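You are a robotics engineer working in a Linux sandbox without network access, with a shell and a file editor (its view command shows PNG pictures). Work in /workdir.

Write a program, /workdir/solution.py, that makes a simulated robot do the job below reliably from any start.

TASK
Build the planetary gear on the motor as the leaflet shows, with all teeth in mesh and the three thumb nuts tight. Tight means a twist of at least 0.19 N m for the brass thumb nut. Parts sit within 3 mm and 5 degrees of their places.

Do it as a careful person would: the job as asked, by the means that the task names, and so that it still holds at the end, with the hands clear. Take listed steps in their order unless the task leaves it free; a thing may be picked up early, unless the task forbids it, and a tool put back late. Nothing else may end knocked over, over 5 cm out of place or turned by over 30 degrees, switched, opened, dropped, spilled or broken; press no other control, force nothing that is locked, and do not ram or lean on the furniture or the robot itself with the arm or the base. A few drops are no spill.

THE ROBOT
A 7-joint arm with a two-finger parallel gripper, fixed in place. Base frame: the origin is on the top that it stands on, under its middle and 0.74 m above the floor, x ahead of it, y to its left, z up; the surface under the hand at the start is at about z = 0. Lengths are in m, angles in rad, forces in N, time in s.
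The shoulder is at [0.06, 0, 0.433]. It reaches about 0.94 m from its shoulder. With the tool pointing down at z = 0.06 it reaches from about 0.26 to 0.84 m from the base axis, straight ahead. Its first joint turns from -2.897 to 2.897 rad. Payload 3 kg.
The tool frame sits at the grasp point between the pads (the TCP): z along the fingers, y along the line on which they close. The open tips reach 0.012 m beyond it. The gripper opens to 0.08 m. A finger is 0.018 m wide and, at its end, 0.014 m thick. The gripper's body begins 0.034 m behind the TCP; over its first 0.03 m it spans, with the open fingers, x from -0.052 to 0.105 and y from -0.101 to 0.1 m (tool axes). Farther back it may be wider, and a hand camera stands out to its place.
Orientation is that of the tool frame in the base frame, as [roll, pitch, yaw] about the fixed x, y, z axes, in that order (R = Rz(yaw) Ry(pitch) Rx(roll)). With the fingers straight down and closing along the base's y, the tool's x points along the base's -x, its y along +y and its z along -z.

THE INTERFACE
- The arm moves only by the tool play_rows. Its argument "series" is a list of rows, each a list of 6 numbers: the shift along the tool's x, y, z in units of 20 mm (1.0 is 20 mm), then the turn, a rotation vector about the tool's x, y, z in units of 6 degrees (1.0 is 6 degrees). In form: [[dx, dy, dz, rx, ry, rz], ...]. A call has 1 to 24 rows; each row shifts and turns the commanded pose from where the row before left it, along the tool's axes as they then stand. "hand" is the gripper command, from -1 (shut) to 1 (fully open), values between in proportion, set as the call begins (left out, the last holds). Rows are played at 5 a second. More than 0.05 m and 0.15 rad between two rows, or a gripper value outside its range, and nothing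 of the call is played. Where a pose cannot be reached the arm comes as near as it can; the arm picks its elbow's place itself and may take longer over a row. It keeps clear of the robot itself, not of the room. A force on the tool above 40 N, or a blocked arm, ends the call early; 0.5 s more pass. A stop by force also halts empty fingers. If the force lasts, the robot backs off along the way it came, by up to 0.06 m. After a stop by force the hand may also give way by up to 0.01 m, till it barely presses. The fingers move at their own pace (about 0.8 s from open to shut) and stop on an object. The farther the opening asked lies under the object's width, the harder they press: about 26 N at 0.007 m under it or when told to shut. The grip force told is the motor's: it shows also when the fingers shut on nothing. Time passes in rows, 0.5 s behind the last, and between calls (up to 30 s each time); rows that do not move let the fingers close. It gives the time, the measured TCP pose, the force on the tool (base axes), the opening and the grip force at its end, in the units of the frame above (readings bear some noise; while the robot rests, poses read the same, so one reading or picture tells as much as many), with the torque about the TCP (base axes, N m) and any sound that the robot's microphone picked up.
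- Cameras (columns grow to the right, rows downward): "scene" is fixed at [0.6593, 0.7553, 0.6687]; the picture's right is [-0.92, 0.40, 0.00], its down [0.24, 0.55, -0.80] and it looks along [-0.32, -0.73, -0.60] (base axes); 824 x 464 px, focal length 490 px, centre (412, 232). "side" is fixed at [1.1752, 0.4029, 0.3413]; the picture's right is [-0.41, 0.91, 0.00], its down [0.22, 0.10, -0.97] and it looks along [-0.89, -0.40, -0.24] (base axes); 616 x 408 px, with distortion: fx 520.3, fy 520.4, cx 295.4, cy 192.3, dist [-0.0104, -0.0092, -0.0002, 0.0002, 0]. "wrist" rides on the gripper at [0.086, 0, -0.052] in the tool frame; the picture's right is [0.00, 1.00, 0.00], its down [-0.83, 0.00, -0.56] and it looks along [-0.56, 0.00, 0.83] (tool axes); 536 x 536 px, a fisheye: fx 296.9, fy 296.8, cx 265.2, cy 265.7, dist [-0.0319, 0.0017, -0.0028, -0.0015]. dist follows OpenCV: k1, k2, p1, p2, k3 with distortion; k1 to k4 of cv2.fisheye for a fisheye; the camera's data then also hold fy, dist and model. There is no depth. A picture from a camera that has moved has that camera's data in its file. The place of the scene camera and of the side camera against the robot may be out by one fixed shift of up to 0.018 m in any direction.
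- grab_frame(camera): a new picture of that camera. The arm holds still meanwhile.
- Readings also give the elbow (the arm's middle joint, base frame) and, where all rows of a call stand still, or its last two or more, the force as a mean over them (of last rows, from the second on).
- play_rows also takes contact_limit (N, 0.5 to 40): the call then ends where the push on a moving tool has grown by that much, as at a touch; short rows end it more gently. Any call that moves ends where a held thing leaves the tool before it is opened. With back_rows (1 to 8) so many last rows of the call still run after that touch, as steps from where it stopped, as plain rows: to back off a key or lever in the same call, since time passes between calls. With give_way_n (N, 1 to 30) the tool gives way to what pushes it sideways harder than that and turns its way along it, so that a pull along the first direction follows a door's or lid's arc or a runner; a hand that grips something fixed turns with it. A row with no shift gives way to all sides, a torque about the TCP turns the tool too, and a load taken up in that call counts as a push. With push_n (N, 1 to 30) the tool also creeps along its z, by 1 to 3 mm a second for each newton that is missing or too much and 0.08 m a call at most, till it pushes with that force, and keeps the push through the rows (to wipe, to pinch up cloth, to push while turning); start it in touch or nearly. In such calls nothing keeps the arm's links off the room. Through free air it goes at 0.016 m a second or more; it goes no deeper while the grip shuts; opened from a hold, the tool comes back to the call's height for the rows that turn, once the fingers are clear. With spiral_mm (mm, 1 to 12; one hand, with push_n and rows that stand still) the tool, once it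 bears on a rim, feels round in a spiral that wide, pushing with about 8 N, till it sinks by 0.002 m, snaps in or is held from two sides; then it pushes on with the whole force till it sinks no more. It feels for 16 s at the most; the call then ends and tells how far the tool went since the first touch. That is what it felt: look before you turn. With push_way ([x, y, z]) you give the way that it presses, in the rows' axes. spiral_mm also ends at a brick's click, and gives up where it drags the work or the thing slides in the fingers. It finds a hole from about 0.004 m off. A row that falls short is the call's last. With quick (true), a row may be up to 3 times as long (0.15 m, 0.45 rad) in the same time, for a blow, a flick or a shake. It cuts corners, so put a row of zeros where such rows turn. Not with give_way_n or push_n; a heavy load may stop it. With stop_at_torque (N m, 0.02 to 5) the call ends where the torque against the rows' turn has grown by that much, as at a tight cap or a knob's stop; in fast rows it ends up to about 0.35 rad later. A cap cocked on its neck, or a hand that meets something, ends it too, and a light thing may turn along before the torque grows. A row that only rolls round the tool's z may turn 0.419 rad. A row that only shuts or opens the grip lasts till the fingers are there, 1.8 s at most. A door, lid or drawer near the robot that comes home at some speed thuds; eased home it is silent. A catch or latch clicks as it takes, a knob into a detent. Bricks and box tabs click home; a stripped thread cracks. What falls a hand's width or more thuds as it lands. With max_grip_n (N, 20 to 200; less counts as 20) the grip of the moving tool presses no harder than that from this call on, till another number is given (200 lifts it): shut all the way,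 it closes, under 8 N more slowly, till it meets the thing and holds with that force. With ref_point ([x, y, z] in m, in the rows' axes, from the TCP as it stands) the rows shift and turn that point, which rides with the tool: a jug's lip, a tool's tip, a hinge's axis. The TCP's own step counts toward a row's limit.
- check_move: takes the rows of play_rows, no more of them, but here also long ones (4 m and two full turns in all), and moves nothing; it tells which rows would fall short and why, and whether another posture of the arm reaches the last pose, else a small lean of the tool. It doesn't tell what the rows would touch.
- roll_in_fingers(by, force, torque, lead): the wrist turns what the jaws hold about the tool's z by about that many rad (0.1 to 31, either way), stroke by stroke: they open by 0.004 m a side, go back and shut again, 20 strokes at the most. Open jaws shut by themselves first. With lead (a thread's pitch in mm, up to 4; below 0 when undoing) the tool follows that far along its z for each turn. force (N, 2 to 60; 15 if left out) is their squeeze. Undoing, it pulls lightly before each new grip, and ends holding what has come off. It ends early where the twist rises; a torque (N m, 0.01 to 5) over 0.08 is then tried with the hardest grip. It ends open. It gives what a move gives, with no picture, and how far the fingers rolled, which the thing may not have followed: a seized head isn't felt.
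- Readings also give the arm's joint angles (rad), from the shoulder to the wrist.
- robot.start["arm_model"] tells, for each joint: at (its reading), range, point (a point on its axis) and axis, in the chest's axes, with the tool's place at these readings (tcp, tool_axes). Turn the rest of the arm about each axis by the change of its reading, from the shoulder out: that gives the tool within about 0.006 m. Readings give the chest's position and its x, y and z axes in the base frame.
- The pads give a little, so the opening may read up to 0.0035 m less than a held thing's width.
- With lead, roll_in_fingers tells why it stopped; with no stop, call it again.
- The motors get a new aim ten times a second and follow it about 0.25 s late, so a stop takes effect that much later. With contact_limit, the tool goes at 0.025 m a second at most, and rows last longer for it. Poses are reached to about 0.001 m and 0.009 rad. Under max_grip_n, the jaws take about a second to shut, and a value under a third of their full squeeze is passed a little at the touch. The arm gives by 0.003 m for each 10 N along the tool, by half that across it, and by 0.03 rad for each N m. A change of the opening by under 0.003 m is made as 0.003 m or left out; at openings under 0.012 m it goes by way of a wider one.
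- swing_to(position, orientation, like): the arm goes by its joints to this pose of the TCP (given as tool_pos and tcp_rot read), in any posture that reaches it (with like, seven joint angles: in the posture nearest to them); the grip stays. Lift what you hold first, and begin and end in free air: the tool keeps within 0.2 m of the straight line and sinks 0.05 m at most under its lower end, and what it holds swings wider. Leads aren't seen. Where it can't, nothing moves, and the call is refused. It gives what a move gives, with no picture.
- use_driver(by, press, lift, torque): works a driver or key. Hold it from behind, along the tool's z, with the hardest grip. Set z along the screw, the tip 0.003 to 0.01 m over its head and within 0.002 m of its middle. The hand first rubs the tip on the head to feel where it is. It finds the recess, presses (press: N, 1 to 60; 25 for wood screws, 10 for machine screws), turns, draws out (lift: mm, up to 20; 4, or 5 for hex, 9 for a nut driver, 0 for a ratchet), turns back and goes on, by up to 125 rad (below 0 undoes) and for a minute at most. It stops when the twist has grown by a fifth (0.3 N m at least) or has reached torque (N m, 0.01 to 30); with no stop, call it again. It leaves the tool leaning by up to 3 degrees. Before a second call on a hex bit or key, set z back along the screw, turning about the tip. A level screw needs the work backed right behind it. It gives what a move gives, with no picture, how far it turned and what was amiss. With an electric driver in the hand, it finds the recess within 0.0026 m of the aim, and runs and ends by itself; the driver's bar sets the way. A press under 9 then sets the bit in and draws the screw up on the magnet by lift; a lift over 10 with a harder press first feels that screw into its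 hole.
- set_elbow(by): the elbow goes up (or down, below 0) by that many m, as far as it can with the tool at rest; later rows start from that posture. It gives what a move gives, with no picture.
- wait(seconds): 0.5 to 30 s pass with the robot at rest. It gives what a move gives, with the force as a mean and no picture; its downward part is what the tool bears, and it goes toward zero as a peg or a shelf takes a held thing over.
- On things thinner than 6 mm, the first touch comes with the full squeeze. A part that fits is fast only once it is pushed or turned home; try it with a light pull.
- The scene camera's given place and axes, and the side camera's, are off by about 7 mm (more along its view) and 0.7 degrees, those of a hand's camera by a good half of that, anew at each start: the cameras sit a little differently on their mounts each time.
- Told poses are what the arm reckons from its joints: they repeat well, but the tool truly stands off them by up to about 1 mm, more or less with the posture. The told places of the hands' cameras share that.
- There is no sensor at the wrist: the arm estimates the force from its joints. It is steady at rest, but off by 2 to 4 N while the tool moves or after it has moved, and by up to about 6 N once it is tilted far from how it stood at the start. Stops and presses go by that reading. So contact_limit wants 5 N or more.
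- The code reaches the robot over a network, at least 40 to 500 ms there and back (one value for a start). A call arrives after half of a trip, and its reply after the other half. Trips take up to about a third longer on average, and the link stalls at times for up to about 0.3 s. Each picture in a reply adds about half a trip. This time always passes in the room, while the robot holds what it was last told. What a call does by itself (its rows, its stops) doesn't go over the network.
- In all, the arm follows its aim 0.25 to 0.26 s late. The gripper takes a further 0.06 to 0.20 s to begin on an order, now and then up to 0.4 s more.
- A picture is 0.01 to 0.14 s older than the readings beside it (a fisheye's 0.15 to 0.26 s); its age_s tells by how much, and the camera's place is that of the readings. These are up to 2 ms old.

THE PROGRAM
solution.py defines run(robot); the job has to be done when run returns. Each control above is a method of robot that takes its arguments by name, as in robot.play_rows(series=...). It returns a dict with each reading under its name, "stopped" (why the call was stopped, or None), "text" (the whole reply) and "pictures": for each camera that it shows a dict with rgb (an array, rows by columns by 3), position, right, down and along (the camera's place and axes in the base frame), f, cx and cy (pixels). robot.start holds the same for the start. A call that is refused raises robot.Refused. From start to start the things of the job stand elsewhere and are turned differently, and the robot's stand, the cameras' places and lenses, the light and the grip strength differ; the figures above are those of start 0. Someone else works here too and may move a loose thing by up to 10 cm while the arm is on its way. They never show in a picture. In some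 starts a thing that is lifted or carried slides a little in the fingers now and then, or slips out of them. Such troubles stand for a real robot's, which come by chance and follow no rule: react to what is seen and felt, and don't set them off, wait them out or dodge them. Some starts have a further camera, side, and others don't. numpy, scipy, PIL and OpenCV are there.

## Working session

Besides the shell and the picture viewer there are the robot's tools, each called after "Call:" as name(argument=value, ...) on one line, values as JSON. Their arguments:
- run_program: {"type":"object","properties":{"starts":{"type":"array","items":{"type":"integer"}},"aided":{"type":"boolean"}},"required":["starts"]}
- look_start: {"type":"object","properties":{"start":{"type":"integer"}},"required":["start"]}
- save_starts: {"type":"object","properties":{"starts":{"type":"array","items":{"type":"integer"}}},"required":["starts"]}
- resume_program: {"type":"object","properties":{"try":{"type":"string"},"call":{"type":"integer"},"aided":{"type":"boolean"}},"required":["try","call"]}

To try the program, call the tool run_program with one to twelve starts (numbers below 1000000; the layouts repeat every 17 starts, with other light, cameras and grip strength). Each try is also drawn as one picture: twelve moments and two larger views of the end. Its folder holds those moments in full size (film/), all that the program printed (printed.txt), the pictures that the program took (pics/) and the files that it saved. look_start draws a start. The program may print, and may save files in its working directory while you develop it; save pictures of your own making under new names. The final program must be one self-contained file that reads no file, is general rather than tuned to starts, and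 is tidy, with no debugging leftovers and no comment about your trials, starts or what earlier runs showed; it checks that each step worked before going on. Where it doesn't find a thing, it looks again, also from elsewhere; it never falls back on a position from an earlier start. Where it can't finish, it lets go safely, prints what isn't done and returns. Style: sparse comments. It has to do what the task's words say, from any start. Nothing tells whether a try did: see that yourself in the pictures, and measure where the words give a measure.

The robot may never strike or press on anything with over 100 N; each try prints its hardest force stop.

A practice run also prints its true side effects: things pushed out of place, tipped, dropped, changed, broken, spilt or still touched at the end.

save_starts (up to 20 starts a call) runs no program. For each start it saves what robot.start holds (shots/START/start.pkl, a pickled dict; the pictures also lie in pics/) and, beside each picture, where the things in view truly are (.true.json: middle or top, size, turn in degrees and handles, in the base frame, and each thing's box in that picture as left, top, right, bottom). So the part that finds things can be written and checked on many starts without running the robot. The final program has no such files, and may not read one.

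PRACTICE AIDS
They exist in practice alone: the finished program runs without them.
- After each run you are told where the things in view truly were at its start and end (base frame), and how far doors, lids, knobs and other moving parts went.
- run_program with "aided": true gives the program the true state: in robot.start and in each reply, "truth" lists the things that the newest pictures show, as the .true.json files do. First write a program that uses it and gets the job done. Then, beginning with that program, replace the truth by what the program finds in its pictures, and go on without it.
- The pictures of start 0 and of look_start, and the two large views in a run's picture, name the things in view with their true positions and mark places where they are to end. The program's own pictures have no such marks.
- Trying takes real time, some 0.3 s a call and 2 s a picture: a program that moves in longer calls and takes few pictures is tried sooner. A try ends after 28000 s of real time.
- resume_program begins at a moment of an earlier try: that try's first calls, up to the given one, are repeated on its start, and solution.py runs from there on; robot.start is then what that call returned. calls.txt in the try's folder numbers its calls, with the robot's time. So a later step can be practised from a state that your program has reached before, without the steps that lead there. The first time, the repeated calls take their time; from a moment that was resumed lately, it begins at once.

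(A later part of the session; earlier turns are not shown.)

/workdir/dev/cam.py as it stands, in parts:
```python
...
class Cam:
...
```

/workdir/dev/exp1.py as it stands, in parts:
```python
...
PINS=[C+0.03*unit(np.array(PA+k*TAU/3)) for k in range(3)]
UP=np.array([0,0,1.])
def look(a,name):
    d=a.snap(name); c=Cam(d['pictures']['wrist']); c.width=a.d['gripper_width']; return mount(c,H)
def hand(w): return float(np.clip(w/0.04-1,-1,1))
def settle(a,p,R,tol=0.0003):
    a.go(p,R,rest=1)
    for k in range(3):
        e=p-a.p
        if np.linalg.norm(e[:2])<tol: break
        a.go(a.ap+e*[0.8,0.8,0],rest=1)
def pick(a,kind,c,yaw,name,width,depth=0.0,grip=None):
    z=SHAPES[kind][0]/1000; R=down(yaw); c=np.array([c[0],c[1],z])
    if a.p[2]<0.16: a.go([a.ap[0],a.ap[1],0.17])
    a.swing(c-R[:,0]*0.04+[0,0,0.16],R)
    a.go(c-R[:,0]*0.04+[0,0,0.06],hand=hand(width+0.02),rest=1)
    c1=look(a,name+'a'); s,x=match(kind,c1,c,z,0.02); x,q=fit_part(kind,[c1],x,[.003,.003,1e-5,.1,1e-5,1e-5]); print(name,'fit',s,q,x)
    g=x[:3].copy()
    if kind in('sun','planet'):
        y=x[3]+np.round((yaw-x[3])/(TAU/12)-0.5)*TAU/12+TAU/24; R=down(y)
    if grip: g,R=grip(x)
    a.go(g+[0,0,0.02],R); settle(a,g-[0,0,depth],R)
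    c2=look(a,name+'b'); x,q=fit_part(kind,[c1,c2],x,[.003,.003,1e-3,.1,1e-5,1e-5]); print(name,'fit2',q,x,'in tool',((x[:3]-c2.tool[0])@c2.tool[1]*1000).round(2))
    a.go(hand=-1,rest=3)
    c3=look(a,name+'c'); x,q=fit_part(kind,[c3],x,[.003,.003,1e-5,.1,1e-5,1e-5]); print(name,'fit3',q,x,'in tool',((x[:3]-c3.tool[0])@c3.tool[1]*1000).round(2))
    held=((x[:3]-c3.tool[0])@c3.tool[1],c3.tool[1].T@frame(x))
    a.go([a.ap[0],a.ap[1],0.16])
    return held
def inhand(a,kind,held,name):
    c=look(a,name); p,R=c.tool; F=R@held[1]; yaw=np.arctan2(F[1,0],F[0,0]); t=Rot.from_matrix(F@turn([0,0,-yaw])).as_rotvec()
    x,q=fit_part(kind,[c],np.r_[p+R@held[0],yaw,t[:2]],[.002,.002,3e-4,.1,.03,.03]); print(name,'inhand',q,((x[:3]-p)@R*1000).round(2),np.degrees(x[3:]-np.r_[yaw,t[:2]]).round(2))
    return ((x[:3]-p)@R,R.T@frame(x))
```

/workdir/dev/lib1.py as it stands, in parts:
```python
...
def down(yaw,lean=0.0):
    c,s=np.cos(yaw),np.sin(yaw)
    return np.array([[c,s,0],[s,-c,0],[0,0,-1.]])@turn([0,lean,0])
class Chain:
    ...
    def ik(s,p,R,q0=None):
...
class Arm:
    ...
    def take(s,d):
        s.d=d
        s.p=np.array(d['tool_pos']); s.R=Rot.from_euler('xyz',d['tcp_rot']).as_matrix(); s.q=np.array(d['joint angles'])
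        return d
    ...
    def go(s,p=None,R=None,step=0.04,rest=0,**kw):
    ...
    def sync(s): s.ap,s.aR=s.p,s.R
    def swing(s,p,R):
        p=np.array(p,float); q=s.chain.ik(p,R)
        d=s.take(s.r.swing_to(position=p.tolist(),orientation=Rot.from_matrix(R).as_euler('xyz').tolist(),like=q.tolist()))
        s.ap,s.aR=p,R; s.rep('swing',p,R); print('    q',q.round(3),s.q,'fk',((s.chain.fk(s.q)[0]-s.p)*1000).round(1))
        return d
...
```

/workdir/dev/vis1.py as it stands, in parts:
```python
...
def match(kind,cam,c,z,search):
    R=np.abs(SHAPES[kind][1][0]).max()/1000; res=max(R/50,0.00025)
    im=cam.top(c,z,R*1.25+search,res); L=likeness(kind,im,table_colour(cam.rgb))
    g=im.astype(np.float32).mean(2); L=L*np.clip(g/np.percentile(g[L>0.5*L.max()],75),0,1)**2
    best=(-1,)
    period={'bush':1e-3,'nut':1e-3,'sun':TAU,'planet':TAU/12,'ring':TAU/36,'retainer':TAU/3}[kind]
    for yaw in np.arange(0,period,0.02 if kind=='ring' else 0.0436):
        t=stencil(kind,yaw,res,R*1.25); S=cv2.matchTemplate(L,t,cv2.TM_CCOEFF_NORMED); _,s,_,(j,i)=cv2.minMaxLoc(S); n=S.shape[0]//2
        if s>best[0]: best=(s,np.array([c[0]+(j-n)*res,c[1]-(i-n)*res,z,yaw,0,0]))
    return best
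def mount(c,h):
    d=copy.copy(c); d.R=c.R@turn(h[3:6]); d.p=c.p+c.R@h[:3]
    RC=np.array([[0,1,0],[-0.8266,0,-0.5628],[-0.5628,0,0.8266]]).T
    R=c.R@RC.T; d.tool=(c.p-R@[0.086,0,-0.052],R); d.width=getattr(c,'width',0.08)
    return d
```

View /workdir/dev/a.png

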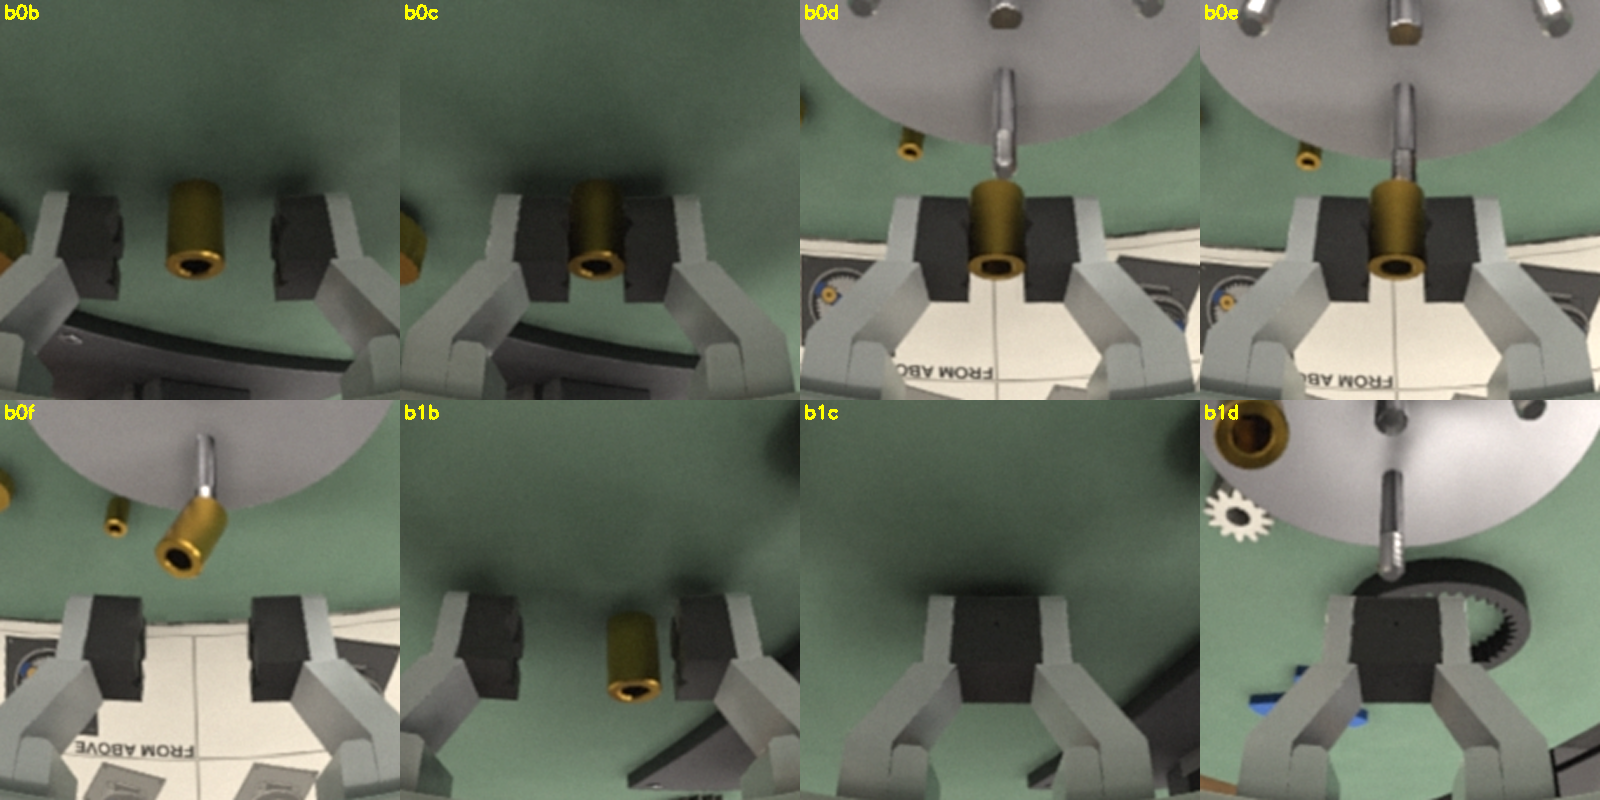

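```bash
cd /workdir; python3 - <<'E'
s=open('dev/exp1.py').read()
s=s.replace("c.width=a.d['gripper_width']; return mount(c,H)","""c.width=a.d['gripper_width']; m=mount(c,H)
    st=a.r.start; c0=Cam(st['pictures']['wrist']); R0=Rot.from_euler('xyz',st['tcp_rot']).as_matrix()
    R=c.R@c0.R.T@R0; m.tool=(c.p-R@R0.T@(c0.p-st['tool_pos']),R); print('   tool diff',((m.tool[0]-a.p)*1000).round(2)); return m""")
s=s.replace("""    a.swing(c-R[:,0]*0.04+[0,0,0.16],R)
""","""    p=c-R[:,0]*0.04+[0,0,0.15]
    while a.chain.ik(p,R) is None: p[:2]+=0.01*(p[:2]-[0.06,0])/np.linalg.norm(p[:2]-[0.06,0])
    a.swing(p,R)
""").replace("    a.go([a.ap[0],a.ap[1],0.16])\n","    a.go([a.ap[0],a.ap[1],0.06]); a.go(p)\n")
open('dev/exp1.py','w').write(s)
s=open('dev/vis1.py').read()
s=s.replace("S=cv2.matchTemplate(L,t,cv2.TM_CCOEFF_NORMED);","S=cv2.matchTemplate(L,t-t.mean(),cv2.TM_CCORR)/((t-t.mean())**2).sum();")
open('dev/vis1.py','w').write(s)
E
cat dev/lib1.py dev/cam.py dev/vis1.py dev/exp1.py > solution.py; cat >> solution.py <<'E'
def run(robot):
    a=Arm(robot)
    for i,(c,yaw,pin,ty,off) in enumerate([((0.346,-0.138),255,0,135,0),((0.462,-0.101),245,1,255,0.001),((0.235,-0.106),-60,2,195,0.0018)]):
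        held=pick(a,'bush',c,np.radians(yaw),f'b{i}',0.012)
        R=down(np.radians(ty)); p=PINS[pin]+UP*0.019-R@held[0]
        a.swing(p+UP*0.07,R); a.go(p+UP*0.042,rest=1)
        inhand(a,'bush',held,f'b{i}d')
        p=p+R[:,0]*off
        settle(a,p+UP*0.039,R)
        for dz in (0.036,0.034,0.032,0.028,0.02,0.004,-0.002):
            d=a.go([a.ap[0],a.ap[1],p[2]+dz],contact_limit=10,step=0.004,rest=1)
            if d['stopped']: break
        look(a,f'b{i}e')
        if a.p[2]>p[2]+0.01:
            d=a.take(robot.play_rows(series=[[0]*6]*5,push_n=10,spiral_mm=3)); a.sync(); print(d['text'])
            look(a,f'b{i}g')
        d=a.go(hand=hand(0.022),rest=2)
        a.go([a.ap[0],a.ap[1],0.15]); print(look(a,f'b{i}f') and '')
E
```

```text
(no output)
```

Call:
run_program(starts=[0], aided=true)

```text
start 0: the program crashed; ended at 47 s after 32 calls; force stops 0; side effects: none; picture: runs/007_start0/film.png
truly, at the start (base frame, m): sun gear middle [0.316, -0.211, 0.009], turned 52.0 degrees; ring gear middle [0.435, 0.219, 0.009], turned 69.0 degrees; retainer middle [0.554, 0.32, 0.005], turned 36.0 degrees; brass bush middle [0.462, -0.101, 0.01], turned 77.0 degrees; planet gear middle [0.504, 0.095, 0.009], turned -175.0 degrees; brass bush middle [0.346, -0.138, 0.01], turned 117.0 degrees; planet gear middle [0.023, -0.267, 0.009], turned 117.0 degrees; brass bush middle [0.235, -0.106, 0.01], turned -149.0 degrees; planet gear middle [0.17, 0.067, 0.009], turned -121.0 degrees; brass thumb nut middle [0.403, -0.137, 0.007], turned -133.0 degrees; brass thumb nut middle [0.197, -0.169, 0.007], turned -7.0 degrees; brass thumb nut middle [0.234, -0.307, 0.007], turned -136.0 degrees; leaflet middle [0.637, -0.213, 0.133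], turned -131.0 degrees
truly, at the end (base frame, m): sun gear middle [0.316, -0.211, 0.009], turned 52.0 degrees; ring gear middle [0.435, 0.219, 0.009], turned 69.0 degrees; retainer middle [0.554, 0.32, 0.005], turned 36.0 degrees; brass bush middle [0.438, -0.156, 0.01], turned 75.0 degrees; planet gear middle [0.504, 0.095, 0.009], turned -175.0 degrees; brass bush middle [0.428, -0.003, 0.082], turned -16.0 degrees; planet gear middle [0.023, -0.267, 0.009], turned 117.0 degrees; brass bush middle [0.235, -0.106, 0.01], turned -149.0 degrees; planet gear middle [0.17, 0.067, 0.009], turned -121.0 degrees; brass thumb nut middle [0.403, -0.137, 0.007], turned -133.0 degrees; brass thumb nut middle [0.197, -0.169, 0.007], turned -7.0 degrees; brass thumb nut middle [0.234, -0.307, 0.007], turned -136.0 degrees; leaflet middle [0.637, -0.213, 0.133], turned -131.0 degrees
 [-0.153  0.226 -0.     2.638 -0.     0.278 -1.287] [-0.204  0.225  0.044  2.639 -0.042  0.278 -1.253] fk [0.  0.4 0.2]
go [478.9 -64.7  79. ] err [-0.2  0.3  0.3] [-0.09  0.07 -0.22] F [1.1, 0.4, 1.3] w 0.032 0.1 t 46.5  
   tool diff [-1.53  0.1  -0.06]
Traceback (most recent call last):
  File "solution.py", line 264, in run
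    held=pick(a,'bush',c,np.radians(yaw),f'b{i}',0.012)
  File "solution.py", line 245, in pick
    c1=look(a,name+'a'); s,x=match(kind,c1,c,z,0.02); x,q=fit_part(kind,[c1],x,[.003,.003,1e-5,.1,1e-5,1e-5]); print(name,'fit',s,q,x)
                             ~~~~~^^^^^^^^^^^^^^^^^^
  File "solution.py", line 211, in match
    g=im.astype(np.float32).mean(2); L=L*np.clip(g/np.percentile(g[L>0.5*L.max()],75),0,1)**2
                                                   ~~~~~~~~~~~~~^^^^^^^^^^^^^^^^^^^^^
IndexError: index -1 is out of bounds for axis 0 with size 0
```

```bash
cd /workdir; ls; ls dev runs; cat runs/007_start0/printed.txt; wc -l dev/*.py solution.py
```

```text
dev
pics
runs
shots
solution.py
start0
dev:
a.png
b.png
cam.py
exp1.py
h0.npy
h1.npy
jig0.py
jig1.py
jig2.py
jig3.py
jig4.py
lib0.py
lib1.py
off.npy
ov.py
ov0.png
ov1.png
ov2.png
show.py
t.py
vis1.py

runs:
002_start1
003_start0
004_start0
005_start0
006_start0
007_start0
swing [356.4 -99.4 169. ] err [0.2 0.7 0.2] [-0.12  0.01  0.32] F [0.9, -0.3, 0.1] w 0.0799 0.1 t 2.1  
    q [-0.323  0.034 -0.     2.978 -0.     0.129 -1.632] [-0.384  0.033  0.054  2.979 -0.033  0.129 -1.611] fk [-0.2 -0.3  0.1]
go [356.4 -99.4  79. ] err [-0.3  0.1 -0.2] [-0.01 -0.02  0.09] F [0.9, -1.1, 1.7] w 0.032 0.1 t 4.2  
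   tool diff [-1.77  0.38 -0.25]
b0 fit 0.3980824649333954 0.6829268292682927 [ 3.45647753e-01 -1.39252413e-01  1.90000051e-02  6.67868332e-05
  4.78919692e-10  7.40220395e-10]
go [ 345.6 -139.3   39. ] err [-0.  -0.3 -0.2] [0.13 0.06 0.09] F [0.8, -0.2, 1.8] w 0.032 0.1 t 5.8  
go [ 345.6 -139.3   19. ] err [-0.4 -0.3 -0.2] [-0.01 -0.02  0.09] F [0.4, 0.2, -0.3] w 0.032 0.0 t 6.9  
go [ 346. -139.   19.] err [ 0.1 -0.5  0.1] [-0.01 -0.02  0.09] F [1.2, 0.4, 1.2] w 0.032 0.0 t 8.1  
go [ 345.6 -138.8   19. ] err [ 0.4 -0.6 -0. ] [-0.01 -0.02  0.09] F [1.2, 0.4, 1.2] w 0.032 0.0 t 9.2  
go [ 345.4 -138.7   19. ] err [-0.2 -0.1 -0. ] [-0.01 -0.02  0.09] F [1.9, 1.0, 0.5] w 0.032 0.0 t 10.3  
   tool diff [-2.    0.47 -0.27]
b0 fit2 0.6951219512195121 [ 3.45418297e-01 -1.39217337e-01  1.90420497e-02  7.74436242e-05
  3.63428357e-09  3.47147185e-10] in tool [ 0.29 -2.37 -0.31]
go [ 345.4 -138.7   19. ] err [-0.2 -0.1 -0.1] [-0.01 -0.02  0.09] F [2.0, 1.0, 0.5] w 0.0112 26.0 t 12.7  
   tool diff [-2.    0.47 -0.27]
b0 fit3 0.75 [ 3.44689421e-01 -1.38491952e-01  1.90420400e-02  8.45882744e-05
  3.38337212e-09  1.13683813e-09] in tool [-0.23 -1.48 -0.41]
go [ 345.4 -138.7   60. ] err [-0.5 -0.1 -0.5] [-0.01 -0.02  0.09] F [1.6, 0.3, 0.8] w 0.0112 26.6 t 14.2  
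go [356.4 -99.4 169. ] err [-0.7  0.7  0.1] [0.02 0.09 0.09] F [0.3, -1.6, -0.8] w 0.0112 26.1 t 15.7  
swing [428.   -3.5 160.6] err [0.2 0.2 0.1] [-0.06  0.06 -0.01] F [1.2, -1.6, -0.5] w 0.0112 26.3 t 19.9  
    q [-0.009  0.163 -0.     2.806 -0.     0.173  0.777] [ 0.03   0.162 -0.031  2.805  0.024  0.175  0.759] fk [0.1 0.4 0.3]
go [428.   -3.5 132.6] err [ 0.4 -0.3  0. ] [-0.06  0.06  0.1 ] F [0.6, -1.1, 0.2] w 0.0112 25.8 t 21.0  
   tool diff [ 0.57 -0.72  0.01]
b0d inhand 0.75 [-0.26 -1.54 -0.4 ] [ 0.01  0.34 -0.07]
go [428.   -3.5 129.6] err [-0.1 -0.  -0.4] [-0.06  0.06  0.1 ] F [1.0, -0.8, 0.9] w 0.0112 25.5 t 22.6  
go [428.   -3.5 126.6] err [ 0.6 -0.   0.2] [-0.06  0.06  0.1 ] F [0.7, -0.4, 1.7] w 0.0112 25.7 t 23.7  
go [428.   -3.5 124.6] err [ 0.6 -0.   2.1] [-0.06  0.06  0.1 ] F [-0.3, -0.6, 7.2] w 0.0112 26.6 t 24.9  
go [428.   -3.5 122.6] err [ 1.1 -0.4  3.7] [-0.06 -0.11  0.1 ] F [-0.4, -1.0, 10.9] w 0.0112 25.4 t 26.0  
go [428.   -3.5 118.6] err [ 0.2 -0.2 -0.1] [-0.06  0.06  0.1 ] F [1.0, -1.0, -0.5] w 0.0112 26.3 t 27.5  
go [428.   -3.5 110.6] err [0.  0.2 4.4] [-0.15 -0.02  0.1 ] F [-1.1, -0.6, 0.7] w 0.0112 26.0 t 28.9 stopped in row 3: the force on the tool changed by as much as was asked; the commanded pose now lies on the row's line, as far along as the tool got 
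   tool diff [ 0.53 -1.2   0.27]
t: 37.1
tool_pos: [0.4277, -0.0031, 0.1128]
tcp_rot: [-3.137, -0.003, 2.359]
ft_force: [0.1, 0.0, 1.0]
mean force: [-1.83, -0.68, 8.48]
torque: [0.0, 0.1, -0.03]
gripper_width: 0.0112
gripper_force: 25.7
joint angles: [0.016, 0.351, -0.01, 2.758, 0.051, 0.04, 0.738]
elbow: [0.2459, 0.0019, 0.7022]
joints allow a turn about the tool's z of: [2.094, -5.411]
the tool went since the first touch: [-0.0003, 0.0005, -0.0023]
chest position: [-0.0, -0.0001, 0.4332]
chest axes: [[1.0, 0.0, 0.0], [0.0, 1.0, 0.0], [0.0, 0.0, 1.0]]
stopped in row 5: it sank and bears again, or is held from two sides; the commanded pose is now the measured one
   tool diff [ 0.52 -0.59  0.07]
go [427.7  -3.1 112.8] err [0. 0. 0.] [0. 0. 0.] F [1.2, -0.3, 1.0] w 0.022 0.1 t 39.0  
go [427.7  -3.1 150. ] err [ 0.  -0.1  0.3] [-0.04 -0.04 -0.  ] F [1.5, 0.1, 0.9] w 0.022 0.0 t 40.0  
   tool diff [ 0.67 -0.76 -0.4 ]

go [427.7  -3.1 170. ] err [-0.2 -0.4 -0.3] [-0.    0.   -0.06] F [0.5, 0.9, -0.2] w 0.022 0.1 t 41.3  
swing [478.9 -64.7 169. ] err [-0.3  0.   0.1] [-0.09  0.07 -0.22] F [1.0, 0.8, 1.3] w 0.022 0.0 t 45.0  
    q [-0.153  0.226 -0.     2.638 -0.     0.278 -1.287] [-0.204  0.225  0.044  2.639 -0.042  0.278 -1.253] fk [0.  0.4 0.2]
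go [478.9 -64.7  79. ] err [-0.2  0.3  0.3] [-0.09  0.07 -0.22] F [1.1, 0.4, 1.3] w 0.032 0.1 t 46.5  
   tool diff [-1.53  0.1  -0.06]
Traceback (most recent call last):
  File "solution.py", line 264, in run
    held=pick(a,'bush',c,np.radians(yaw),f'b{i}',0.012)
  File "solution.py", line 245, in pick
    c1=look(a,name+'a'); s,x=match(kind,c1,c,z,0.02); x,q=fit_part(kind,[c1],x,[.003,.003,1e-5,.1,1e-5,1e-5]); print(name,'fit',s,q,x)
                             ~~~~~^^^^^^^^^^^^^^^^^^
  File "solution.py", line 211, in match
    g=im.astype(np.float32).mean(2); L=L*np.clip(g/np.percentile(g[L>0.5*L.max()],75),0,1)**2
                                                   ~~~~~~~~~~~~~^^^^^^^^^^^^^^^^^^^^^
IndexError: index -1 is out of bounds for axis 0 with size 0
   51 dev/cam.py
   38 dev/exp1.py
   29 dev/jig0.py
   76 dev/jig1.py
   76 dev/jig2.py
   45 dev/jig3.py
   60 dev/jig4.py
   36 dev/lib0.py
   68 dev/lib1.py
   19 dev/ov.py
   10 dev/show.py
   16 dev/t.py
  103 dev/vis1.py
  278 solution.py
  905 total
```

```bash
cd /workdir; cat dev/lib1.py dev/cam.py
```

```text
import numpy as np, cv2, pickle, json
from scipy.spatial.transform import Rotation as Rot
def turn(v): return Rot.from_rotvec(v).as_matrix()
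def down(yaw,lean=0.0):
    c,s=np.cos(yaw),np.sin(yaw)
    return np.array([[c,s,0],[s,-c,0],[0,0,-1.]])@turn([0,lean,0])
class Chain:
    def __init__(s,start):
        m=start['arm_model']; o=np.array(start['chest position'])
        s.at=np.array(m['at']); s.lo,s.hi=np.array(m['range']).T
        s.point=np.array(m['point'])+o; s.axis=np.array(m['axis']); s.axis/=np.linalg.norm(s.axis,axis=1)[:,None]
        s.tcp=np.array(m['tcp'])+o; s.axes=Rot.from_matrix(np.array(m['tool_axes']).T).as_matrix()
    def fk(s,q):
        steps=turn(s.axis*(q-s.at)[:,None]); R=np.eye(3);t=np.zeros(3);P=[];A=[]
        for S,p,a in zip(steps,s.point,s.axis):
            P.append(R@p+t);A.append(R@a); t=t+R@(p-S@p); R=R@S
        return R@s.tcp+t,R@s.axes,np.array(P),np.array(A)
    def ik(s,p,R,q0=None):
        az=np.arctan2(p[1],p[0]-s.point[0,0])
        if q0 is None:
            q7=az+np.pi-np.arctan2(R[1,1],R[0,1])-np.pi/2; q7=(q7+0.785+np.pi)%(2*np.pi)-np.pi-0.785
            q0=np.array([az,0.5,0,2.0,0,0.64,q7])
        q=np.clip(q0,s.lo+0.05,s.hi-0.05); W=np.array([1,1,0.15,1,0.7,1,1.])
        for _ in range(60):
            a,B,P,A=s.fk(q); e=np.r_[p-a,0.3*Rot.from_matrix(R@B.T).as_rotvec()]
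            if np.linalg.norm(e)<1e-4: return q
            J=np.r_[np.cross(A,a-P).T,0.3*A.T]*W
            d=W*(J.T@np.linalg.solve(J@J.T+1e-4*np.eye(6),e))
            q=np.clip(q+d*min(1,0.4/abs(d).max()),s.lo+0.05,s.hi-0.05)
        return None
class Arm:
    def __init__(s,robot):
        s.r=robot; s.take(robot.start); s.chain=Chain(robot.start); s.ap,s.aR=s.p,s.R
    def take(s,d):
        s.d=d
        s.p=np.array(d['tool_pos']); s.R=Rot.from_euler('xyz',d['tcp_rot']).as_matrix(); s.q=np.array(d['joint angles'])
        return d
    def rows(s,p,R,step=0.04,ang=0.14):
        p0,R0=s.ap,s.aR
        rv=Rot.from_matrix(R0.T@R).as_rotvec()
        n=int(max(1,np.ceil(np.linalg.norm(p-p0)/step),np.ceil(np.linalg.norm(rv)/ang)))
        out=[];Rk=R0
        for k in range(n):
            out.append(list(Rk.T@(p-p0)/n/0.02)+list(rv/n/np.radians(6)))
            Rk=Rk@turn(rv/n)
        return [[float(x) for x in r] for r in out]
    def rep(s,n,p,R):
        d=s.d
        print(n,(p*1000).round(1),'err',((s.p-p)*1000).round(1),np.degrees(Rot.from_matrix(s.R@R.T).as_rotvec()).round(2),'F',d['ft_force'],'w',d['gripper_width'],d['gripper_force'],'t',d['t'],d['stopped'] or '',d.get('sound',''))
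    def go(s,p=None,R=None,step=0.04,rest=0,**kw):
        p=s.ap if p is None else np.array(p,float);R=s.aR if R is None else R
        rows=s.rows(p,R,step)+[[0.]*6]*rest
        s.ap,s.aR=p,R
        while rows:
            d=s.take(s.r.play_rows(series=rows[:24],**kw)); rows=rows[24:]
            if d['stopped']: s.ap,s.aR=s.p,s.R;break
        s.rep('go',p,R)
        return d
    def sync(s): s.ap,s.aR=s.p,s.R
    def swing(s,p,R):
        p=np.array(p,float); q=s.chain.ik(p,R)
        d=s.take(s.r.swing_to(position=p.tolist(),orientation=Rot.from_matrix(R).as_euler('xyz').tolist(),like=q.tolist()))
        s.ap,s.aR=p,R; s.rep('swing',p,R); print('    q',q.round(3),s.q,'fk',((s.chain.fk(s.q)[0]-s.p)*1000).round(1))
        return d
    def snap(s,name,cam='wrist'):
        d=s.r.grab_frame(camera=cam); d['arm']=s.d
        pickle.dump(d,open(f'{name}.pkl','wb'))
        return d
import numpy as np, cv2, pickle
class Cam:
    def __init__(s,pic):
        s.rgb=pic['rgb']; s.p=np.array(pic['position'],float)
        M=np.array([pic['right'],pic['down'],pic['along']],float).T
        U,_,V=np.linalg.svd(M); s.R=U@V
        s.fx=pic['f']; s.fy=pic.get('fy',pic['f']); s.cx=pic['cx']; s.cy=pic['cy']
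        s.model=pic.get('model'); s.k=np.array(pic.get('dist',[0]*5),float)
    def proj(s,P):
        Q=(np.asarray(P,float)-s.p)@s.R
        x,y,z=Q[...,0],Q[...,1],Q[...,2]
        if s.model=='fisheye':
            r=np.hypot(x,y)+1e-12; t=np.arctan2(r,z); t2=t*t; k=s.k
            g=t*(1+t2*(k[0]+t2*(k[1]+t2*(k[2]+t2*k[3]))))/r
            u,v=x*g,y*g
        else:
            u,v=x/z,y/z; k=s.k; r2=u*u+v*v; g=1+r2*(k[0]+r2*(k[1]+r2*k[4]))
            u,v=u*g+2*k[2]*u*v+k[3]*(r2+2*u*u),v*g+k[2]*(r2+2*v*v)+2*k[3]*u*v
        return np.stack([u*s.fx+s.cx,v*s.fy+s.cy],-1)
    def ray(s,uv):
        uv=np.asarray(uv,float); u=(uv[...,0]-s.cx)/s.fx; v=(uv[...,1]-s.cy)/s.fy; k=s.k
        if s.model=='fisheye':
            r=np.hypot(u,v)+1e-12; t=r.copy()
            for _ in range(12):
                t2=t*t; t=r/(1+t2*(k[0]+t2*(k[1]+t2*(k[2]+t2*k[3]))))
            d=np.stack([u/r*np.sin(t),v/r*np.sin(t),np.cos(t)],-1)
        else:
            x,y=u,v
            for _ in range(8):
                r2=x*x+y*y; g=1+r2*(k[0]+r2*(k[1]+r2*k[4])); x,y=u/g,v/g
            d=np.stack([x,y,np.ones_like(x)],-1); d/=np.linalg.norm(d,axis=-1,keepdims=True)
        return d@s.R.T
    def hit(s,uv,z):
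        d=s.ray(uv); return s.p+d*((z-s.p[2])/d[...,2])[...,None]
    def top(s,c,z,half,res):
        n=int(round(half/res)); a=np.arange(-n,n+1)*res
        X,Y=np.meshgrid(c[0]+a,c[1]-a)
        uv=s.proj(np.stack([X,Y,np.full_like(X,z)],-1)).astype(np.float32)
        return cv2.remap(s.rgb,uv[...,0],uv[...,1],cv2.INTER_CUBIC)
def load(f,c='wrist'):
    return Cam(pickle.load(open(f,'rb'))['pictures'][c])
def tri(cams,uvs):
    A=np.zeros((3,3));b=np.zeros(3)
    for c,uv in zip(cams,uvs):
        d=c.ray(uv);M=np.eye(3)-np.outer(d,d);A+=M;b+=M@c.p
    return np.linalg.solve(A,b)
def grid(ims,n):
    ims=list(ims)
    while len(ims)%n: ims.append(np.zeros_like(ims[0]))
    return np.vstack([np.hstack(ims[i:i+n]) for i in range(0,len(ims),n)])
def save(f,im): cv2.imwrite(f,im[:,:,::-1] if im.ndim==3 else im)
```

```bash
cd /workdir; cat dev/vis1.py dev/exp1.py; sed -n '/^def run/,$p' solution.py
```

```text
import numpy as np, cv2, copy
from scipy.spatial.transform import Rotation as Rot
TAU=2*np.pi
def turn(v): return Rot.from_rotvec(v).as_matrix()
def unit(a): return np.stack([np.cos(a),np.sin(a),0*a],-1)
def circle(r,n=96): return r*unit(np.arange(n)*TAU/n)[:,:2]
def repeat(pts,n):
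    z=np.array(pts)@[1,1j]; z=(np.exp(1j*TAU*np.arange(n)/n)[:,None]*z).ravel()
    return np.c_[z.real,z.imag]
def mirrored(half): return [(x,-y) for x,y in half]+half[::-1]
GEAR=repeat(mirrored([(11.6,3.05),(11.85,2.0),(13.7,2.2),(15,1.8),(16.3,1.15),(17.25,0.45)]),12)
RING_IN=repeat(mirrored([(42.6,3.7),(42.7,2.9),(45,2.1),(46.7,1.2),(47.9,0.4)]),36)
DB=circle(4.05); DB[:,0]=np.minimum(DB[:,0],3.0)
ARMS=repeat(mirrored([(6.36,11),(52,11),(54.8,9.8),(56,7)]),3)
SHAPES={'bush':(19,[circle(5.9),circle(3.45)[::-1]]),'nut':(14,[circle(12.35),circle(3.2)[::-1]]),
 'sun':(18,[GEAR,DB[::-1]]),'planet':(18,[GEAR,circle(6.2)[::-1]]),'ring':(18,[circle(56),RING_IN[::-1]]),
 'retainer':(10,[ARMS]+[(circle(3.35)+30*unit(np.array(a))[:2])[::-1] for a in np.arange(3)*TAU/3])}
def rim(loops,step):
    P=[];T=[]
    for L in loops:
        L=np.vstack([L,L[:1]]); s=np.r_[0,np.cumsum(np.linalg.norm(np.diff(L,axis=0),axis=1))]
        at=lambda u:np.c_[np.interp(u%s[-1],s,L[:,0]),np.interp(u%s[-1],s,L[:,1]),0*u]
        u=np.linspace(0,s[-1],max(24,int(s[-1]/step)),endpoint=False)
        t=at(u+0.4)-at(u-0.4); n=np.linalg.norm(t,axis=1); ok=n>0.76
        P.append(at(u)[ok]/1000);T.append((t/n[:,None])[ok])
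    return np.vstack(P),np.vstack(T)
RIMS={k:rim(v[1],0.7 if k not in('ring','retainer') else 1.2) for k,v in SHAPES.items()}
def find(cam,img,P,T,reach,sign=0,wide=0.7):
    uv=cam.proj(P); t=cam.proj(P+T*1e-4)-uv; t/=np.linalg.norm(t,axis=1,keepdims=True)
    n=np.c_[-t[:,1],t[:,0]]
    s=np.arange(-reach-1.25,reach+1.26,0.25)
    prof=0
    for k in(-wide,0,wide):
        g=(uv[:,None]+n[:,None]*s[None,:,None]+t[:,None]*k).astype(np.float32)
        prof=prof+cv2.remap(img,g[...,0],g[...,1],cv2.INTER_CUBIC)/3
    G=prof[:,6:]-prof[:,:-6]; s=s[3:-3]
    G=np.linalg.norm(G,axis=2) if G.ndim==3 else (G*sign if sign else abs(G))
    peak=(G[:,1:-1]>=G[:,2:])&(G[:,1:-1]>G[:,:-2])
    sc=np.where(peak,G[:,1:-1]*np.exp(-0.5*(s[1:-1]/reach)**2),-1)
    j=np.argmax(sc,1)+1; i=np.arange(len(j))
    a,b,c=G[i,j-1],G[i,j],G[i,j+1]
    off=s[j]+0.25*np.clip(0.5*(a-c)/(a-2*b+c-1e-9),-1,1)
    return uv+n*off[:,None],n,np.where(sc.max(1)>0,b,0)
def solve(res,x,x0,sigma,scale,its=4):
    for _ in range(its):
        r=res(x); J=np.array([(res(x+d)-r)/1e-3 for d in np.diag(sigma)*1e-3]).T
        w=1/(1+(r/scale)**2)/1.0
        x=x-sigma*np.linalg.solve(J.T@(J*w[:,None])+np.eye(len(x)),J.T@(w*r)+(x-x0)/sigma)
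    return x
def hidden(cam,P,tool,width):
    p,R=tool; A=(cam.p-p)@R; B=(P-p)@R; out=np.zeros(len(P),bool)
    for lo,hi in [((-.0105,width/2-.001,-.012),(.0105,width/2+.016,.013)),((-.012,width/2+.007,-.04),(.012,width/2+.03,-.005))]:
        for m in (np.array([1,1,1]),np.array([1,-1,1])):
            a,b=A*m,B*m; t0=(np.array(lo)-a)/(b-a); t1=(np.array(hi)-a)/(b-a)
            out|=np.maximum(np.minimum(t0,t1).max(1),0)<np.minimum(np.maximum(t0,t1).min(1),1)
    uv=cam.proj(P)
    return out|(np.hypot(*(uv-[cam.cx,cam.cy]).T)>285)|(uv.min(1)<6)|(uv[:,0]>530)|(uv[:,1]>470-((uv[:,0]-265)/265)**2*70)
def frame(x): return turn([x[4],x[5],0])@turn([0,0,x[3]])
def fit_part(kind,cams,x0,sigma,reaches=(3,2,1.5)):
    P0,T0=RIMS[kind]; x=np.array(x0,float); x0=x.copy(); sigma=np.array(sigma,float)
    for reach in reaches:
        obs=[]
        for c in cams:
            F=frame(x);P=P0@F.T+x[:3]; ok=~hidden(c,P,c.tool,c.width)
            q,n,g=find(c,c.rgb.astype(np.float32),P,T0@F.T,reach); good=ok&(g>8)
            obs.append((c,P0[good],q[good],n[good],ok.sum()))
        res=lambda x:np.concatenate([((c.proj(P@frame(x).T+x[:3])-q)*n).sum(1) for c,P,q,n,_ in obs])
        x=solve(res,x,x0,sigma,max(0.4,reach/4))
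    r=res(x)
    return x,(abs(r)<0.7).sum()/max(1,sum(o[4] for o in obs))
def tint(rgb,ref):
    f=np.log(rgb.astype(np.float32)+4)-np.log(ref+4).astype(np.float32)
    return f[...,0]-f[...,1],f[...,2]-f[...,1],f.mean(-1)
def ramp(v,a,b): return np.clip((v-a)/(b-a),0,1)
def table_colour(rgb):
    f=rgb[::3,::3].reshape(-1,3).astype(np.float32); g=(f[:,1]+4)/((f[:,0]+f[:,2])/2+4)
    return np.median(f[(g>1.13)&(g<1.5)&(f[:,1]>30)],axis=0)
def likeness(kind,rgb,ref):
    a,b,l=tint(rgb,ref)
    if kind in('bush','nut'): return ramp(-b,0.2,0.6)*ramp(a,0.2,0.45)*ramp(a,0.85,0.7)
    if kind=='sun': return ramp(a,0.55,0.8)*ramp(b,0.1,-0.1)
    if kind=='retainer': return ramp(b-a,0.3,0.6)
    if kind=='planet': return ramp(a,0.1,0.25)*ramp(a,0.55,0.45)*ramp(b,-0.15,0)*ramp(l,-0.1,0.35)
    return ramp(a,0.08,0.2)*ramp(b,0.03,0.15)*ramp(l,0.1,-0.2)
def stencil(kind,yaw,res,half):
    n=int(half/res); im=np.zeros((2*n+1,2*n+1),np.uint8); c,s=np.cos(yaw),np.sin(yaw)
    cv2.fillPoly(im,[np.int32(np.round((L@[[c,-s],[-s,-c]]/1000/res+n)*16)) for L in SHAPES[kind][1]],255,cv2.LINE_AA,4)
    return im.astype(np.float32)/255
def match(kind,cam,c,z,search):
    R=np.abs(SHAPES[kind][1][0]).max()/1000; res=max(R/50,0.00025)
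    im=cam.top(c,z,R*1.25+search,res); L=likeness(kind,im,table_colour(cam.rgb))
    g=im.astype(np.float32).mean(2); L=L*np.clip(g/np.percentile(g[L>0.5*L.max()],75),0,1)**2
    best=(-1,)
    period={'bush':1e-3,'nut':1e-3,'sun':TAU,'planet':TAU/12,'ring':TAU/36,'retainer':TAU/3}[kind]
    for yaw in np.arange(0,period,0.02 if kind=='ring' else 0.0436):
        t=stencil(kind,yaw,res,R*1.25); S=cv2.matchTemplate(L,t-t.mean(),cv2.TM_CCORR)/((t-t.mean())**2).sum(); _,s,_,(j,i)=cv2.minMaxLoc(S); n=S.shape[0]//2
        if s>best[0]: best=(s,np.array([c[0]+(j-n)*res,c[1]-(i-n)*res,z,yaw,0,0]))
    return best
def mount(c,h):
    d=copy.copy(c); d.R=c.R@turn(h[3:6]); d.p=c.p+c.R@h[:3]
    RC=np.array([[0,1,0],[-0.8266,0,-0.5628],[-0.5628,0,0.8266]]).T
    R=c.R@RC.T; d.tool=(c.p-R@[0.086,0,-0.052],R); d.width=getattr(c,'width',0.08)
    return d
H=np.array([0.56,-3.43,-1.42,-0.07,1.51,-4.54])/1000
C=np.array([0.40587,0.01649,0.072]); PA=-0.7843
PINS=[C+0.03*unit(np.array(PA+k*TAU/3)) for k in range(3)]
UP=np.array([0,0,1.])
def look(a,name):
    d=a.snap(name); c=Cam(d['pictures']['wrist']); c.width=a.d['gripper_width']; m=mount(c,H)
    st=a.r.start; c0=Cam(st['pictures']['wrist']); R0=Rot.from_euler('xyz',st['tcp_rot']).as_matrix()
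    R=c.R@c0.R.T@R0; m.tool=(c.p-R@R0.T@(c0.p-st['tool_pos']),R); print('   tool diff',((m.tool[0]-a.p)*1000).round(2)); return m
def hand(w): return float(np.clip(w/0.04-1,-1,1))
def settle(a,p,R,tol=0.0003):
    a.go(p,R,rest=1)
    for k in range(3):
        e=p-a.p
        if np.linalg.norm(e[:2])<tol: break
        a.go(a.ap+e*[0.8,0.8,0],rest=1)
def pick(a,kind,c,yaw,name,width,depth=0.0,grip=None):
    z=SHAPES[kind][0]/1000; R=down(yaw); c=np.array([c[0],c[1],z])
    if a.p[2]<0.16: a.go([a.ap[0],a.ap[1],0.17])
    p=c-R[:,0]*0.04+[0,0,0.15]
    while a.chain.ik(p,R) is None: p[:2]+=0.01*(p[:2]-[0.06,0])/np.linalg.norm(p[:2]-[0.06,0])
    a.swing(p,R)
    a.go(c-R[:,0]*0.04+[0,0,0.06],hand=hand(width+0.02),rest=1)
    c1=look(a,name+'a'); s,x=match(kind,c1,c,z,0.02); x,q=fit_part(kind,[c1],x,[.003,.003,1e-5,.1,1e-5,1e-5]); print(name,'fit',s,q,x)
    g=x[:3].copy()
    if kind in('sun','planet'):
        y=x[3]+np.round((yaw-x[3])/(TAU/12)-0.5)*TAU/12+TAU/24; R=down(y)
    if grip: g,R=grip(x)
    a.go(g+[0,0,0.02],R); settle(a,g-[0,0,depth],R)
    c2=look(a,name+'b'); x,q=fit_part(kind,[c1,c2],x,[.003,.003,1e-3,.1,1e-5,1e-5]); print(name,'fit2',q,x,'in tool',((x[:3]-c2.tool[0])@c2.tool[1]*1000).round(2))
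    a.go(hand=-1,rest=3)
    c3=look(a,name+'c'); x,q=fit_part(kind,[c3],x,[.003,.003,1e-5,.1,1e-5,1e-5]); print(name,'fit3',q,x,'in tool',((x[:3]-c3.tool[0])@c3.tool[1]*1000).round(2))
    held=((x[:3]-c3.tool[0])@c3.tool[1],c3.tool[1].T@frame(x))
    a.go([a.ap[0],a.ap[1],0.06]); a.go(p)
    return held
def inhand(a,kind,held,name):
    c=look(a,name); p,R=c.tool; F=R@held[1]; yaw=np.arctan2(F[1,0],F[0,0]); t=Rot.from_matrix(F@turn([0,0,-yaw])).as_rotvec()
    x,q=fit_part(kind,[c],np.r_[p+R@held[0],yaw,t[:2]],[.002,.002,3e-4,.1,.03,.03]); print(name,'inhand',q,((x[:3]-p)@R*1000).round(2),np.degrees(x[3:]-np.r_[yaw,t[:2]]).round(2))
    return ((x[:3]-p)@R,R.T@frame(x))
def run(robot):
    a=Arm(robot)
    for i,(c,yaw,pin,ty,off) in enumerate([((0.346,-0.138),255,0,135,0),((0.462,-0.101),245,1,255,0.001),((0.235,-0.106),-60,2,195,0.0018)]):
        held=pick(a,'bush',c,np.radians(yaw),f'b{i}',0.012)
        R=down(np.radians(ty)); p=PINS[pin]+UP*0.019-R@held[0]
        a.swing(p+UP*0.07,R); a.go(p+UP*0.042,rest=1)
        inhand(a,'bush',held,f'b{i}d')
        p=p+R[:,0]*off
        settle(a,p+UP*0.039,R)
        for dz in (0.036,0.034,0.032,0.028,0.02,0.004,-0.002):
            d=a.go([a.ap[0],a.ap[1],p[2]+dz],contact_limit=10,step=0.004,rest=1)
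            if d['stopped']: break
        look(a,f'b{i}e')
        if a.p[2]>p[2]+0.01:
            d=a.take(robot.play_rows(series=[[0]*6]*5,push_n=10,spiral_mm=3)); a.sync(); print(d['text'])
            look(a,f'b{i}g')
        d=a.go(hand=hand(0.022),rest=2)
        a.go([a.ap[0],a.ap[1],0.15]); print(look(a,f'b{i}f') and '')
```

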